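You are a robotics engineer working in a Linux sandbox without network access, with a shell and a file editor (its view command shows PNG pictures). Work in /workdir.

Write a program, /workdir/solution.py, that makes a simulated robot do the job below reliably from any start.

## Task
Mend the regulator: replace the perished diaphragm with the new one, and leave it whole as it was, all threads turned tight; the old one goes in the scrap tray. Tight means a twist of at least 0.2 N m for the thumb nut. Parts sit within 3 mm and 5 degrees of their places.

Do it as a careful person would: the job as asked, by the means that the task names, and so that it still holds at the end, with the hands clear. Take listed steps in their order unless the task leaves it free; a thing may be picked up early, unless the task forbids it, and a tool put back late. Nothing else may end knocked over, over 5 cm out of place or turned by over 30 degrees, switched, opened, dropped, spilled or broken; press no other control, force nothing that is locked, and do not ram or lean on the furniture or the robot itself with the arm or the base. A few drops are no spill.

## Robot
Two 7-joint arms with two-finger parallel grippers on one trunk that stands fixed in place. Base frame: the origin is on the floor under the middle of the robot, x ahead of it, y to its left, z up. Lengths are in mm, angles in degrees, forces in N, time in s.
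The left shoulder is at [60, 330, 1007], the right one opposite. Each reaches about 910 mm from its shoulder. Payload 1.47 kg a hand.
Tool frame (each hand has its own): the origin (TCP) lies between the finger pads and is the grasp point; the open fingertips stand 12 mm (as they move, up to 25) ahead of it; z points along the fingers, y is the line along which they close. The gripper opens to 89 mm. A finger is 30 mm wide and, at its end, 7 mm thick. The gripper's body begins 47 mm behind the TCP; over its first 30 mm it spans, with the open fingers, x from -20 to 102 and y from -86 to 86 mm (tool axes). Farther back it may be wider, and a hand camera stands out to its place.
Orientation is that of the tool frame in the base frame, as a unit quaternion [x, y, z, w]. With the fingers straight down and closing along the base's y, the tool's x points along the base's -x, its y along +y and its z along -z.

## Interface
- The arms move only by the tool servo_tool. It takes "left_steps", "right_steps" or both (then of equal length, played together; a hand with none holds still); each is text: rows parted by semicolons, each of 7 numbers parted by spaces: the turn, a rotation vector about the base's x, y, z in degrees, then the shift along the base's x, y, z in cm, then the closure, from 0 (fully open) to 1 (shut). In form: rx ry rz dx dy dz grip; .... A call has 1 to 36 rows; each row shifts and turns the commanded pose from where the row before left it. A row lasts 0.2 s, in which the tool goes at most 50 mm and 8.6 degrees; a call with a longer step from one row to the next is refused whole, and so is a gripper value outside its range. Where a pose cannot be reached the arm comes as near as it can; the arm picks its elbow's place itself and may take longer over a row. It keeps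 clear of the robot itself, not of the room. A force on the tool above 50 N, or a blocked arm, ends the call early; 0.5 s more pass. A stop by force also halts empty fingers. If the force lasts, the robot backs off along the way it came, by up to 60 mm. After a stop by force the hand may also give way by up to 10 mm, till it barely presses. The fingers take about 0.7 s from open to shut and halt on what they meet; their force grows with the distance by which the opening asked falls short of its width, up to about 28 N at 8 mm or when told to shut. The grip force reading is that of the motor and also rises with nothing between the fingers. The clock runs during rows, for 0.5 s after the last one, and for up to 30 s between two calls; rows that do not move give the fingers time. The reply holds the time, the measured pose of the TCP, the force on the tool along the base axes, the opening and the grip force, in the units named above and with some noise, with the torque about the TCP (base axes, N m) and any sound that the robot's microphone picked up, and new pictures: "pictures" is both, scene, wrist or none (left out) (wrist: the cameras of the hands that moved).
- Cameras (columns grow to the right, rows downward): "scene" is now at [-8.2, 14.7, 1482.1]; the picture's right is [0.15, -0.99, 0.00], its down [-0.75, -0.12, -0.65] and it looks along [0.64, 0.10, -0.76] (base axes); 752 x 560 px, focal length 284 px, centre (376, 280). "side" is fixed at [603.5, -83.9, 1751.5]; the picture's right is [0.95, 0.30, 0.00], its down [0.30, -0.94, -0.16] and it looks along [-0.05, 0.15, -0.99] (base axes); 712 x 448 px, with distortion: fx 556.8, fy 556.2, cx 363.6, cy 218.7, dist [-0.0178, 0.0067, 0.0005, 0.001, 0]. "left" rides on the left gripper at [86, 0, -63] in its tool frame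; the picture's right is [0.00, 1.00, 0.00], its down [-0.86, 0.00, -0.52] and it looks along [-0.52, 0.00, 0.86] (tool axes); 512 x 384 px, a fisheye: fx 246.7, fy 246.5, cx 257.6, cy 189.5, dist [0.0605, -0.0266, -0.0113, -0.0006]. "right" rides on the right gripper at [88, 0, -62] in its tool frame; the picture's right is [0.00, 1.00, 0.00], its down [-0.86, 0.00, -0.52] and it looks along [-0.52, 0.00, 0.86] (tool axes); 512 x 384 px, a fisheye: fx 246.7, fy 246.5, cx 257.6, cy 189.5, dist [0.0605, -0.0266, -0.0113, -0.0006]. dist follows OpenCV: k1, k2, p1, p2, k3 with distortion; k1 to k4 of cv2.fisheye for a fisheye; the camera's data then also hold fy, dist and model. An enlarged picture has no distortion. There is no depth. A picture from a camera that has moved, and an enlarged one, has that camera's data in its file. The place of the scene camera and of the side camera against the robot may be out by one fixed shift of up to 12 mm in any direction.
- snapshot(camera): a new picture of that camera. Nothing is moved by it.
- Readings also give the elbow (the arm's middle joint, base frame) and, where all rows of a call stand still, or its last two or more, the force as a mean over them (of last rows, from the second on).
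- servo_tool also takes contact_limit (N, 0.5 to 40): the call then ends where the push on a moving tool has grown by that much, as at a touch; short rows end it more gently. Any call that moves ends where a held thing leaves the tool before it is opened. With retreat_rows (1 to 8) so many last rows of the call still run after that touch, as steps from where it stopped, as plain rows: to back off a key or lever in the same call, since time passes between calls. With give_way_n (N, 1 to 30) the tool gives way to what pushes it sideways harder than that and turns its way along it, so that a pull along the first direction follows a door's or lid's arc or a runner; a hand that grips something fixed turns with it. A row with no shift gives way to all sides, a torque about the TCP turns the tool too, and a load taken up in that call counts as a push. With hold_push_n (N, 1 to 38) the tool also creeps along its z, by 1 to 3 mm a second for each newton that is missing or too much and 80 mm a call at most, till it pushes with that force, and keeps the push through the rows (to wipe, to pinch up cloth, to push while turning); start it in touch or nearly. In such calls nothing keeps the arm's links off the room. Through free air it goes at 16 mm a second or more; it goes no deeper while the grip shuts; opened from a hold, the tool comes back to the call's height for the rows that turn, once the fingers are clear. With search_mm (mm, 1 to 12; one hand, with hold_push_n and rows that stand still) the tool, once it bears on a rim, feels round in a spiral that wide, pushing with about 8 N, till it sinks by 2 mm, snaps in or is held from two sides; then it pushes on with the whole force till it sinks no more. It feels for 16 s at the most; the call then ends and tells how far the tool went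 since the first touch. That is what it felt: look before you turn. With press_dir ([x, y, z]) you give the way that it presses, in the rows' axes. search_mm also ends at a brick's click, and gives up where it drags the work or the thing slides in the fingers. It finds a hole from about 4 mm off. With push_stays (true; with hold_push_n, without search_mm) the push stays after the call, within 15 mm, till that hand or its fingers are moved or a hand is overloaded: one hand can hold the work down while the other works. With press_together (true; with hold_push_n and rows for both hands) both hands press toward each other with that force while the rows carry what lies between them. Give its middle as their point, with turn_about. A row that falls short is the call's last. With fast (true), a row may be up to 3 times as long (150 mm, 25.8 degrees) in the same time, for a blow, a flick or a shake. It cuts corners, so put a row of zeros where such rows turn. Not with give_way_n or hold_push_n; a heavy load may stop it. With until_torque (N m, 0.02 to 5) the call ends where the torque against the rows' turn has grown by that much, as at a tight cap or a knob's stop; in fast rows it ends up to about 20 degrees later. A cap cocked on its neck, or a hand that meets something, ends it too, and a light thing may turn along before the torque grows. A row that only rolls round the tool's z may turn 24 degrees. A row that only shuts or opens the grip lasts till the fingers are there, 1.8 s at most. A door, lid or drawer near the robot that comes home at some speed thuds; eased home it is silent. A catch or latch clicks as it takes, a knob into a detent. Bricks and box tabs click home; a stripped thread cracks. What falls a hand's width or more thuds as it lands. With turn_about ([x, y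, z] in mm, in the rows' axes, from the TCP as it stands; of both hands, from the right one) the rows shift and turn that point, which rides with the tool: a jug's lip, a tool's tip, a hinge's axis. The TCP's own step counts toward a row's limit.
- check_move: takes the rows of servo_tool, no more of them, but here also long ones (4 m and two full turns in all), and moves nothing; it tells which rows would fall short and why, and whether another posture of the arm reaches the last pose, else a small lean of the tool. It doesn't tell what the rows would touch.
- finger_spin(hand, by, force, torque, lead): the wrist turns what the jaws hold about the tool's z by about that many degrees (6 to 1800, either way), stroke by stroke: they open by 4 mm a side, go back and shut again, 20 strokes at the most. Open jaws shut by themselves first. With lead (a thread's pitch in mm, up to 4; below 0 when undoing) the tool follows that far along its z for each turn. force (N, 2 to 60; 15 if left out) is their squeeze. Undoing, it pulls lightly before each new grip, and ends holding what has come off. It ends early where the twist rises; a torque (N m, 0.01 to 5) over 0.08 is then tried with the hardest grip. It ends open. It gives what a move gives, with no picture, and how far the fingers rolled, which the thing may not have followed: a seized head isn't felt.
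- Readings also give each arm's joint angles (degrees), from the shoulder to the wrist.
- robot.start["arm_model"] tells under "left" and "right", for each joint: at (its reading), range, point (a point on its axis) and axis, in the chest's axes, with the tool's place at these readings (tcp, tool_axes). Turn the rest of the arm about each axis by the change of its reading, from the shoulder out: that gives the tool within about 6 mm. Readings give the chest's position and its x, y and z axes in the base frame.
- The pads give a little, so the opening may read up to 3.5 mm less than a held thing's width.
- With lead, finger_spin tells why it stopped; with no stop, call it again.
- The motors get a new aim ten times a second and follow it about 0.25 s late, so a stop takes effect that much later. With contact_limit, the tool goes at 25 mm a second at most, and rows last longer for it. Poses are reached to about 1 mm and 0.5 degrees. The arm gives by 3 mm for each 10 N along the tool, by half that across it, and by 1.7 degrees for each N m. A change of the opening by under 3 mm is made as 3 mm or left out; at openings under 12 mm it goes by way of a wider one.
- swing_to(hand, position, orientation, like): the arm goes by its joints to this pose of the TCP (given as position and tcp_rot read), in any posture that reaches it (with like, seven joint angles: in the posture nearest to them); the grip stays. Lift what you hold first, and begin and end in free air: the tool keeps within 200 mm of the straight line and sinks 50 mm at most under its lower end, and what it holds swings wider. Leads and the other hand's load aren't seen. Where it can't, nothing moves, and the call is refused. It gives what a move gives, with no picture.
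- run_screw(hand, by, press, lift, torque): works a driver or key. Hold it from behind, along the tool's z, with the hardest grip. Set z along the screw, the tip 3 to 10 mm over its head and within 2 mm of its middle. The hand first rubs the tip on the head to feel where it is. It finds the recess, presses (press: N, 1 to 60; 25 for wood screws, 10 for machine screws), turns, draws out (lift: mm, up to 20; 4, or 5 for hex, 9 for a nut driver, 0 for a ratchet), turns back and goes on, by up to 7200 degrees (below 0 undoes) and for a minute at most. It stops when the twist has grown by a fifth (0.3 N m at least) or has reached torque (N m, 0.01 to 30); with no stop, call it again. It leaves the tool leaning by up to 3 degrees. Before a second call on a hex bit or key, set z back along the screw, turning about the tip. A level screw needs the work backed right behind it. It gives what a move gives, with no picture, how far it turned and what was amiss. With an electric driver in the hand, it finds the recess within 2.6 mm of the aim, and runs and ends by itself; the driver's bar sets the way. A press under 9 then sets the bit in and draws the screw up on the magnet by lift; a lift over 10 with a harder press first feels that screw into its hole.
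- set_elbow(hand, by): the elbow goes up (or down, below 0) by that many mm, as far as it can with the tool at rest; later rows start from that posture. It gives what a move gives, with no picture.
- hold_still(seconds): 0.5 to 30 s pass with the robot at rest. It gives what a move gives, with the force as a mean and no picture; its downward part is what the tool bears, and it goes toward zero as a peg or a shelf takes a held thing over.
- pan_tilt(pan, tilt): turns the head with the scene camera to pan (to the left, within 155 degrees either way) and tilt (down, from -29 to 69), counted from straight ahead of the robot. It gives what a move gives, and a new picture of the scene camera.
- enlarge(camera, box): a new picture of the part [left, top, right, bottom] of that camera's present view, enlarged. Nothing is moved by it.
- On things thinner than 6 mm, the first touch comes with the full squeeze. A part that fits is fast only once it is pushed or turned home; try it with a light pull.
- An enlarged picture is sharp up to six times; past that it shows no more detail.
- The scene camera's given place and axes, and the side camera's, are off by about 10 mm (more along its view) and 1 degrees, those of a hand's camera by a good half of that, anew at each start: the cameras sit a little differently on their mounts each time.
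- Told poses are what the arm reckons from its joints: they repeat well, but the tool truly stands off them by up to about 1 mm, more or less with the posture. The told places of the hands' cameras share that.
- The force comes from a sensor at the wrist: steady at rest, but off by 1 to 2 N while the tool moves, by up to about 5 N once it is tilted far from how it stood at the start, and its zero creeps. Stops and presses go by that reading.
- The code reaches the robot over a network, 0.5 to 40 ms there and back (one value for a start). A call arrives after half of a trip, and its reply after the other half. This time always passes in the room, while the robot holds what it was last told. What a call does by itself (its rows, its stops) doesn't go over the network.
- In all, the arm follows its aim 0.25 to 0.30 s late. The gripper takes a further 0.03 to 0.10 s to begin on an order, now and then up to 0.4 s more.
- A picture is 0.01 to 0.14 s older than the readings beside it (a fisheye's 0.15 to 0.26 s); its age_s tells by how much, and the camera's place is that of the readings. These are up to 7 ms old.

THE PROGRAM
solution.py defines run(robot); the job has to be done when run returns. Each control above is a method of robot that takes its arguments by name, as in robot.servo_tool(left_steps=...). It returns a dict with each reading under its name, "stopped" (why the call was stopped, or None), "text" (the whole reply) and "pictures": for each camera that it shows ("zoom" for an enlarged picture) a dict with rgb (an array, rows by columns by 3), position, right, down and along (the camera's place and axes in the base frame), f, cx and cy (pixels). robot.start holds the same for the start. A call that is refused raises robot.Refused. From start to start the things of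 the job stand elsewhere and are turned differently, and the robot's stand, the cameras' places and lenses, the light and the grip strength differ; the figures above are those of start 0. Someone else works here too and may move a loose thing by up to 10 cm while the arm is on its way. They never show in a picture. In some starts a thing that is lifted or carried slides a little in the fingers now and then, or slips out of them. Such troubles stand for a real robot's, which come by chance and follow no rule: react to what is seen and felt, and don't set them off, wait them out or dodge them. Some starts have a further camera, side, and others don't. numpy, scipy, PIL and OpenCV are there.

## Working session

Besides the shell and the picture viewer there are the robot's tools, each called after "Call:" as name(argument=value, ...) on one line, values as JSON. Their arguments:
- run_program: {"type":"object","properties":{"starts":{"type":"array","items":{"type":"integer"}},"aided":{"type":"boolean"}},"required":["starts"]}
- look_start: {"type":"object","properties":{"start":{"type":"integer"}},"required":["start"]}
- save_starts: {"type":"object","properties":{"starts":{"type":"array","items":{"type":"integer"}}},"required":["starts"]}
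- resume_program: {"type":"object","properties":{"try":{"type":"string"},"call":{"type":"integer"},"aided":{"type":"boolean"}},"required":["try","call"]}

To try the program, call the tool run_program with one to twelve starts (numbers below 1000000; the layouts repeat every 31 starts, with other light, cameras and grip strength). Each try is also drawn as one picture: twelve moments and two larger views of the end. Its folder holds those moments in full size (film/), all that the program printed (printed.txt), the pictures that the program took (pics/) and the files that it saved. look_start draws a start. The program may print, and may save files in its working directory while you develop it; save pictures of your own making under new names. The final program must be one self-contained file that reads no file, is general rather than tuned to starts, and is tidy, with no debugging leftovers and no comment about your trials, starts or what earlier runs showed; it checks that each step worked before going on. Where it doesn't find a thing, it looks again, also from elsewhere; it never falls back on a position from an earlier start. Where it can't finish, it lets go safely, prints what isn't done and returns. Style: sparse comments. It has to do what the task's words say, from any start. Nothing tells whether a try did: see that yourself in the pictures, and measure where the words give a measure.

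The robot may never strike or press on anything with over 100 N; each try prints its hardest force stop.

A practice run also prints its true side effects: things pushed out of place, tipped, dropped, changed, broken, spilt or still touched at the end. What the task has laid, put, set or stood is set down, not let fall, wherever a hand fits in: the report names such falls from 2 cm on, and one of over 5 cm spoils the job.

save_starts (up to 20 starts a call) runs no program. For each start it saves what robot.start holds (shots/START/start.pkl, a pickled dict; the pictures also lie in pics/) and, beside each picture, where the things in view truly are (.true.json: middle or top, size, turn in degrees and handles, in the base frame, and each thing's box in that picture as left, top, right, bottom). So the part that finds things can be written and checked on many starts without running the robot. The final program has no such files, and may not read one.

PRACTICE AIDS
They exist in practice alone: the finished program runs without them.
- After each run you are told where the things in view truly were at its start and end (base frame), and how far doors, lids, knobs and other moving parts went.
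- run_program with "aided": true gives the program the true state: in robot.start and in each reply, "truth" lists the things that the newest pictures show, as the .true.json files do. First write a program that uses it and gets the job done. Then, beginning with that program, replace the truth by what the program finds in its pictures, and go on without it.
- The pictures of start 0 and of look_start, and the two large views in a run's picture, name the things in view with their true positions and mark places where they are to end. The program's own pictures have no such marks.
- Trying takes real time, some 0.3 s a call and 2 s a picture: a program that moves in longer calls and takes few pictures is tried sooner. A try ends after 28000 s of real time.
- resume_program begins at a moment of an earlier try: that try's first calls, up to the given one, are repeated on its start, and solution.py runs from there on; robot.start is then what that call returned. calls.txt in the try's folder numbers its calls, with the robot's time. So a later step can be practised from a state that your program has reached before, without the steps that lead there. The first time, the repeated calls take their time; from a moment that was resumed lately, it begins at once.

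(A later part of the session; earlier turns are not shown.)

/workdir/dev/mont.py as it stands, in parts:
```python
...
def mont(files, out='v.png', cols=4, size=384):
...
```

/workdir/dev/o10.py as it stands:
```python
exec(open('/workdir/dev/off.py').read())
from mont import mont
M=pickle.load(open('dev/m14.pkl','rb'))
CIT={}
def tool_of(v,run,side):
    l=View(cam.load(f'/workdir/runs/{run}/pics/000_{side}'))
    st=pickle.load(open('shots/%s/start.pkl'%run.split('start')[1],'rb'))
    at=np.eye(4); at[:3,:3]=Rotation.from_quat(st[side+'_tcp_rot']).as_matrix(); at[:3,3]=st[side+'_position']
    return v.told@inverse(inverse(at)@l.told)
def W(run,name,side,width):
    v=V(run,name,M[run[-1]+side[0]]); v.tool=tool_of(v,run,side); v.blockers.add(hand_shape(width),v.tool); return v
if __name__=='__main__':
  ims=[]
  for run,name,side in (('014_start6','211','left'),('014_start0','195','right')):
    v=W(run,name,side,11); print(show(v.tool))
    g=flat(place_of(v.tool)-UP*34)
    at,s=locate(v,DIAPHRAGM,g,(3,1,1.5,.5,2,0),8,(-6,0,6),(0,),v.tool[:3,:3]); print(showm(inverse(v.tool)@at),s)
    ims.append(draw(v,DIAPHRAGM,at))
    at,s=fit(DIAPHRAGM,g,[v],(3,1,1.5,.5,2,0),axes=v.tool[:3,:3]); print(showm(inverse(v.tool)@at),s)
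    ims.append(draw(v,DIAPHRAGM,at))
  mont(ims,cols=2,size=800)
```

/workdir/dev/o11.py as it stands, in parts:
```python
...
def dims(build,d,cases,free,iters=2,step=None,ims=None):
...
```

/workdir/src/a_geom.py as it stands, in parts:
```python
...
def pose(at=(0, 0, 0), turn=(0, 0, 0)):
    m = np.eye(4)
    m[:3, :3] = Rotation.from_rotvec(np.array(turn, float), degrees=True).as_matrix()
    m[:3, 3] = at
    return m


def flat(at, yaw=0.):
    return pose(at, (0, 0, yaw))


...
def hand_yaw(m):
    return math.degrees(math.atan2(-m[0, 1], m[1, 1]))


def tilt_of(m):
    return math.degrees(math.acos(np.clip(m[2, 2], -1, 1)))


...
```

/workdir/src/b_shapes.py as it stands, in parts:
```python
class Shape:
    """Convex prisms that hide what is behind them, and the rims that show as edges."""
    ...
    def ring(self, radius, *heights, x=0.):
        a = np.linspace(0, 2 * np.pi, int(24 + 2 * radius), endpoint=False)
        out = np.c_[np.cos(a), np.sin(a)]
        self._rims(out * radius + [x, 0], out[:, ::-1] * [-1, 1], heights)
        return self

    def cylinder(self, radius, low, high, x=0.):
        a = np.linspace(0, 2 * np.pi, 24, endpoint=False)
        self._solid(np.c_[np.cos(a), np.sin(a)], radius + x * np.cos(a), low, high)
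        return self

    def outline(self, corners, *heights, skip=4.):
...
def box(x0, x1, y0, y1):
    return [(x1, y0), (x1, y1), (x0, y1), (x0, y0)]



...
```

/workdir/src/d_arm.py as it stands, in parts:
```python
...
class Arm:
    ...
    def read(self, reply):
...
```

View /workdir/v.png

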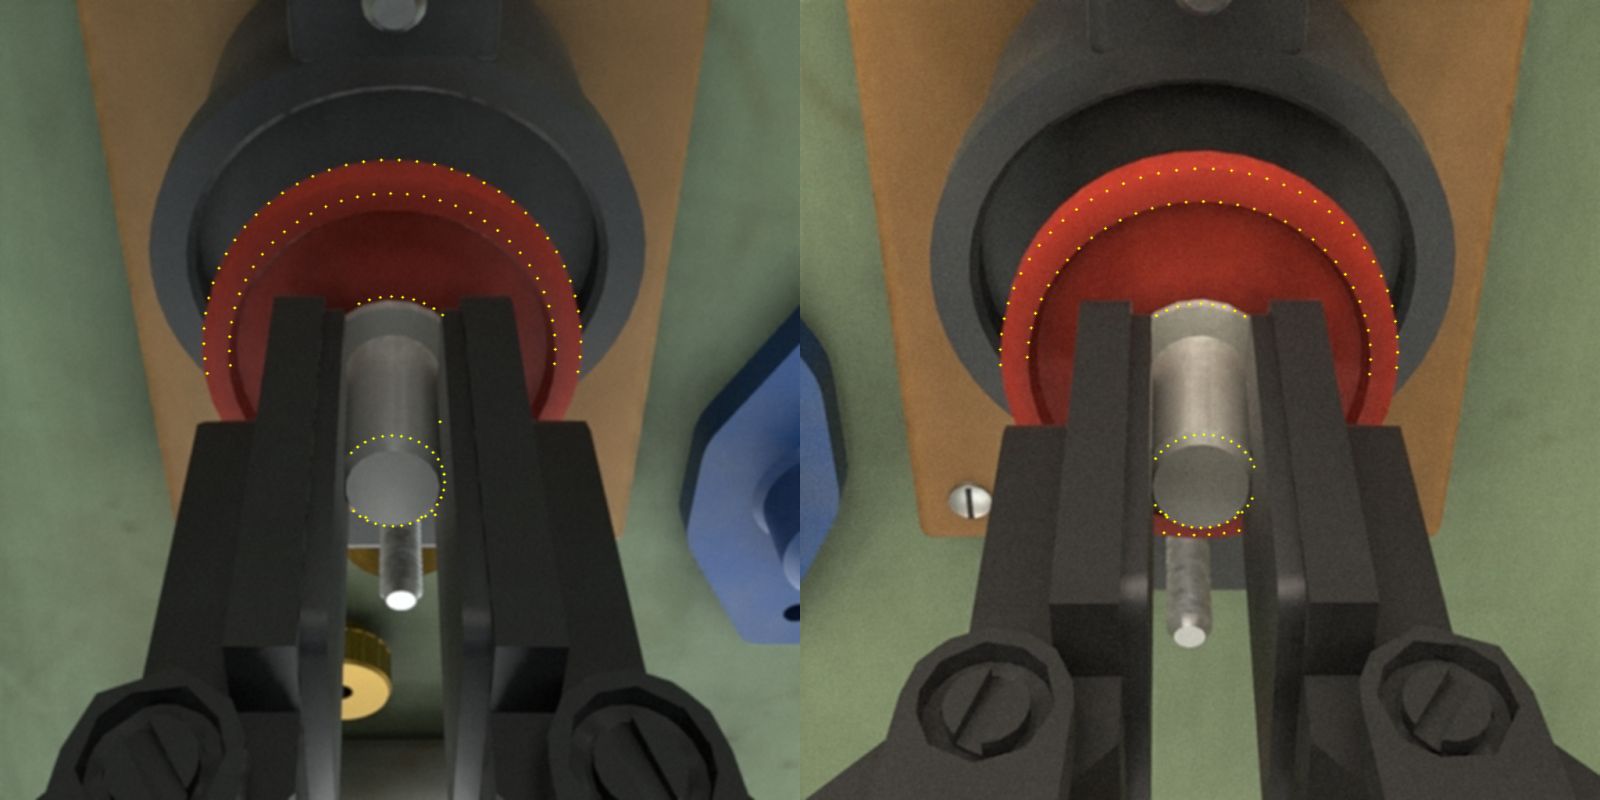

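```bash
cd /workdir && cat > dev/o12.py <<'EOF'
import sys; sys.argv=['x']
exec(open('/workdir/dev/o11.py').read())
def C(run,name,w,at):
    v=V(run,name); side='left' if v.told[1,2]>0.0 else 'right'
    best=None
    for side in ('left','right'):
        u=W(run,name,side,w); e=tilt_of(u.tool@pose(turn=(0,180,0)))
        y=hand_yaw(u.tool)
        if (y>0)==(side=='left'): return u,flat(at,hand_yaw(u.tool))
ims=[]
dia=lambda r,z,z0,r2,z2,r3,z3,r4: Shape().ring(r,z,z0).ring(r2,z2).cylinder(r,z0,2.5).ring(r3,z3).cylinder(10,0,z3).ring(r4,22).cylinder(6,0,21)
cs=[C('014_start0','187',60,(608,-198,740)),C('014_start0','189',24,(608,-198,740)),C('014_start0','202',24,(654.5,-20.3,795)),
 C('014_start6','203',60,(533.3,20,740)),C('014_start6','205',24,(533.3,20,740)),C('014_start0','168',24,(654,-21.6,795)),C('014_start0','171',24,(654,-21.6,795)),C('014_start6','187',24,(656,29.3,795)),C('014_start0','182',24,(654.8,250.5,744))]
dims(dia,[25.5,4.5,.7,22,5,10.1,6,5.4],cs,(3,3,0,0,0,0),3,None,ims)
nut=lambda r,h: Shape().ring(r,16).ring(h,16).cylinder(13,6,16).cylinder(8,0,6)
cs=[C('014_start0','045',38,(654,23.5,808)),C('014_start0','049',38,(654,23.5,808)),C('014_start0','101',38,(655,-66,808)),C('014_start0','104',38,(655,-66,808)),
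 C('014_start0','222',60,(548.5,0,740)),C('014_start0','225',38,(548.5,0,740)),C('014_start0','272',60,(715.5,-190,740)),C('014_start0','275',38,(715.5,-190,740))]
dims(nut,[12.4,3.1],cs,(3,3,0,0,0,0),3,[.04,.04],ims)
mont(ims,cols=5,size=400)
EOF
python3 dev/o12.py
```

```text
[25.5  4.5  1.  21.9  4.9 10.1  5.8  5.5] 0.744
[25.5  4.4  1.  21.9  4.9 10.1  5.8  5.5] 0.746
[25.5  4.4  1.  21.9  4.9 10.1  5.7  5.5] 0.747
   at [ 608.   -198.18  740.  ] yaw -74.92 tilt [0. 0.] [ 47.1    2.86 132.97] 0.94
   at [ 608.53 -197.99  740.  ] yaw -89.07 tilt [0. 0.] [ 1.97  0.27 70.35] 0.92
   at [654.5  -20.16 795.  ] yaw -89.56 tilt [0. 0.] [ 1.43 -0.81 69.67] 0.86
   at [533.32  20.07 740.  ] yaw 74.76 tilt [0. 0.] [ 44.89  -1.85 133.16] 0.93
   at [533.2   20.47 740.  ] yaw 89.63 tilt [0. 0.] [-1.31  0.26 70.55] 0.95
   at [653.85 -21.51 795.  ] yaw 90.84 tilt [0. 0.] [ 0.83  0.78 69.87] 0.95
   at [653.95 -21.6  795.  ] yaw 90.37 tilt [0. 0.] [ 0.63 -0.44 33.18] 0.83
   at [656.09  29.25 795.  ] yaw 89.44 tilt [0. 0.] [-0.69 -0.19 34.03] 0.84
   at [654.85 250.25 744.  ] yaw 90.58 tilt [0. 0.] [ 0.87  0.4  69.18] 0.93
[12.2   3.26] 0.905
[12.2   3.26] 0.941
[12.24  3.26] 0.94
   at [654.09  21.9  808.01] yaw 90.53 tilt [0. 0.] [ 1.61  0.35 58.16] 1.0
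   at [653.95  22.04 808.  ] yaw 90.58 tilt [0. 0.] [ 2.31 -0.29 27.8 ] 1.0
   at [655.04 -64.94 808.  ] yaw -89.62 tilt [0. 0.] [ 0.72 -0.88 57.52] 1.0
   at [655.29 -64.39 808.  ] yaw -89.60 tilt [0. 0.] [ 3.46 -1.05 27.92] 0.99
   at [548.44  -0.37 740.  ] yaw -75.11 tilt [0. 0.] [ 46.21  -1.51 132.5 ] 0.95
   at [547.96  -0.53 740.  ] yaw 45.59 tilt [0. 0.] [ 0.79 -0.98 58.  ] 0.95
   at [ 715.34 -188.6   739.99] yaw -75.21 tilt [0. 0.] [ 47.51   0.84 132.84] 0.97
   at [ 715.25 -189.65  740.  ] yaw -89.54 tilt [0. 0.] [-0.03 -0.95 58.65] 1.0
```

View /workdir/v.png

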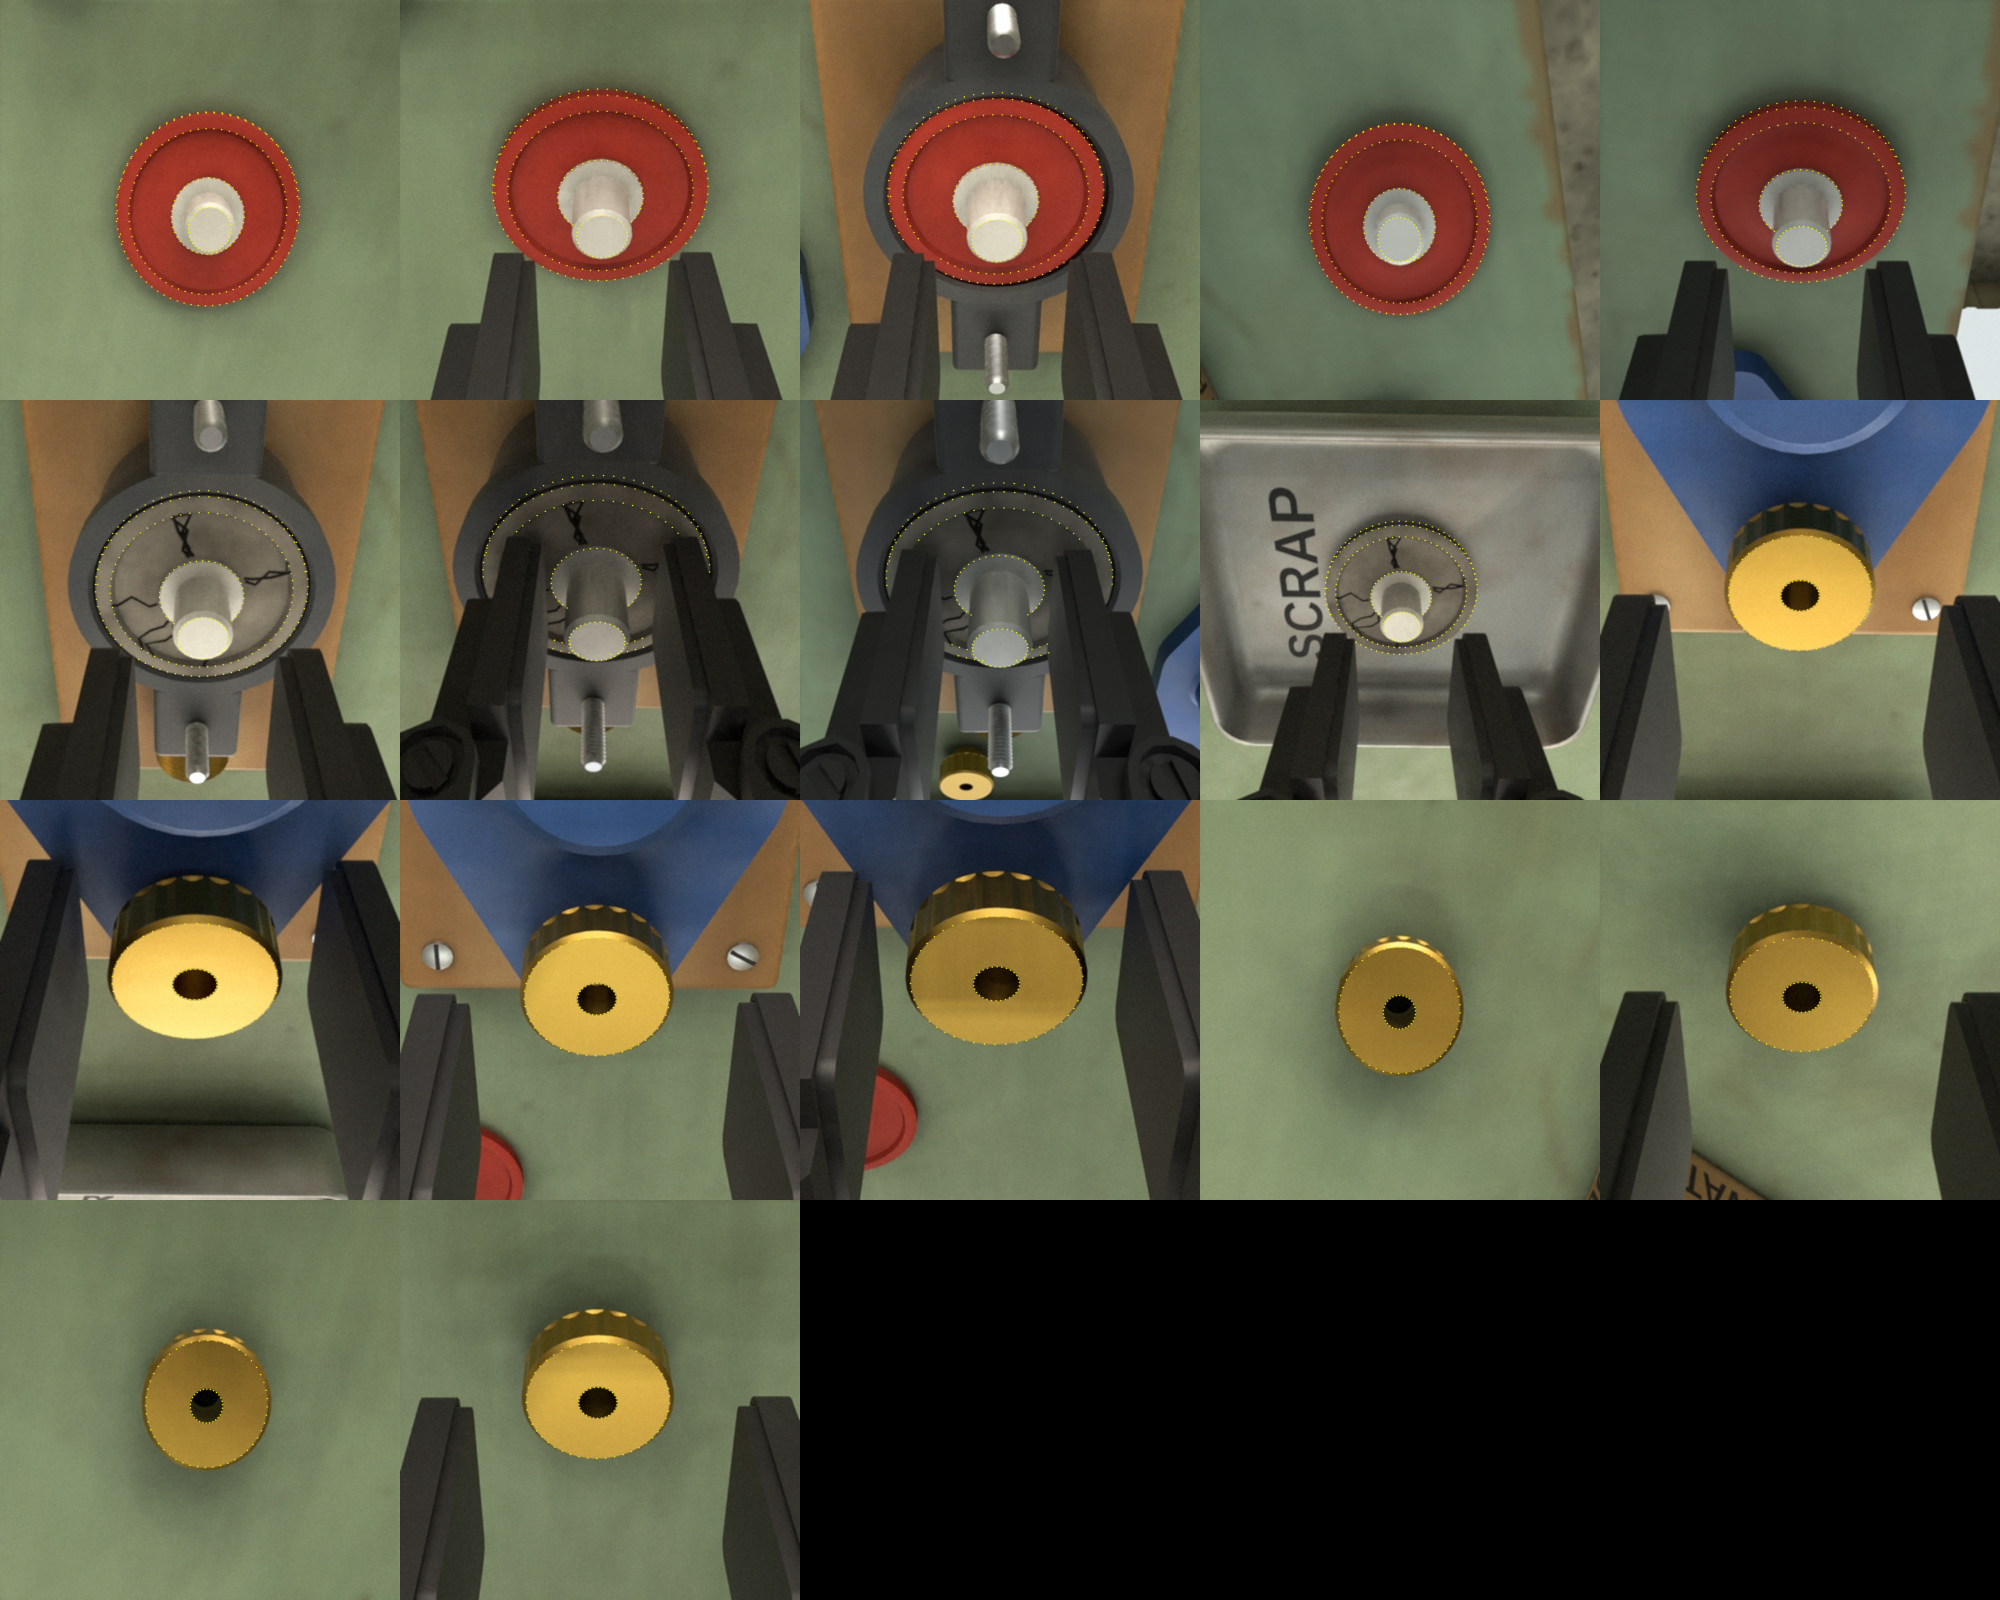

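```bash
cd /workdir && grep -h 'reply: stopped' runs/014_start*/log.txt | sed 's/^ *[0-9]* *//; s/row [0-9]*/row N/; s/left\|right/X/g; s/[0-9.]\+/#/g' | sort | uniq -c | sort -rn | head; cat > dev/o13.py <<'EOF'
import sys; sys.argv=['x']
exec(open('/workdir/dev/o11.py').read())
ims=[]
tray=lambda a,b,z,t,z0,i: Shape().outline(box(-a,a,-b,b),z,skip=12).outline(box(t-a,a-t,t-b,b-t),z,skip=12)
cs=[(W('014_start0','175','left',11),flat((655,250,740))),(W('014_start6','191','left',11),flat((655,300,740))),(W('014_start0','182','left',24),flat((655,250,740))),(W('014_start6','198','left',24),flat((655,300,740))),(W('014_start6','096','left',60),flat((655,300,740)))]
dims(tray,[65,55,28,3,0,0],cs,(3,3,0,0,0,1),3,[.1,.1,.1,.1,0,0],ims)
mont(ims,cols=3,size=640)
EOF
python3 dev/o13.py
```

```text
     26 reply: stopped in row N (X hand): the force on the tool changed by as much as was asked; the commanded pose now lies on the row's line, as far along as the tool got
      4 reply: stopped in row N (X hand): the torque grew by the amount asked; the commanded pose is now the measured one
      1 reply: stopped in row N (X hand): the held thing X the tool; the commanded pose is now the measured one
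[64.9 54.9 27.9  3.   0.   0. ] 0.446
[64.9 54.9 27.9  3.   0.   0. ] 0.496
[64.9 54.8 27.8  3.   0.   0. ] 0.497
   at [655.24 249.32 740.  ] yaw 0.44 tilt [0. 0.] [ 57.49  13.27 151.7 ] 0.84
   at [655.95 298.18 740.  ] yaw -0.68 tilt [-0.  0.] [ 56.8   12.47 152.4 ] 0.83
   at [654.54 249.83 740.  ] yaw 0.35 tilt [0. 0.] [ 1.29  0.73 73.18] 0.56
   at [656.12 298.58 739.99] yaw -0.68 tilt [0. 0.] [ 0.4  -0.39 73.95] 0.88
   at [657.1  298.15 740.  ] yaw -0.85 tilt [ 0. -0.] [-103.31  -36.7   133.04] 0.61
```

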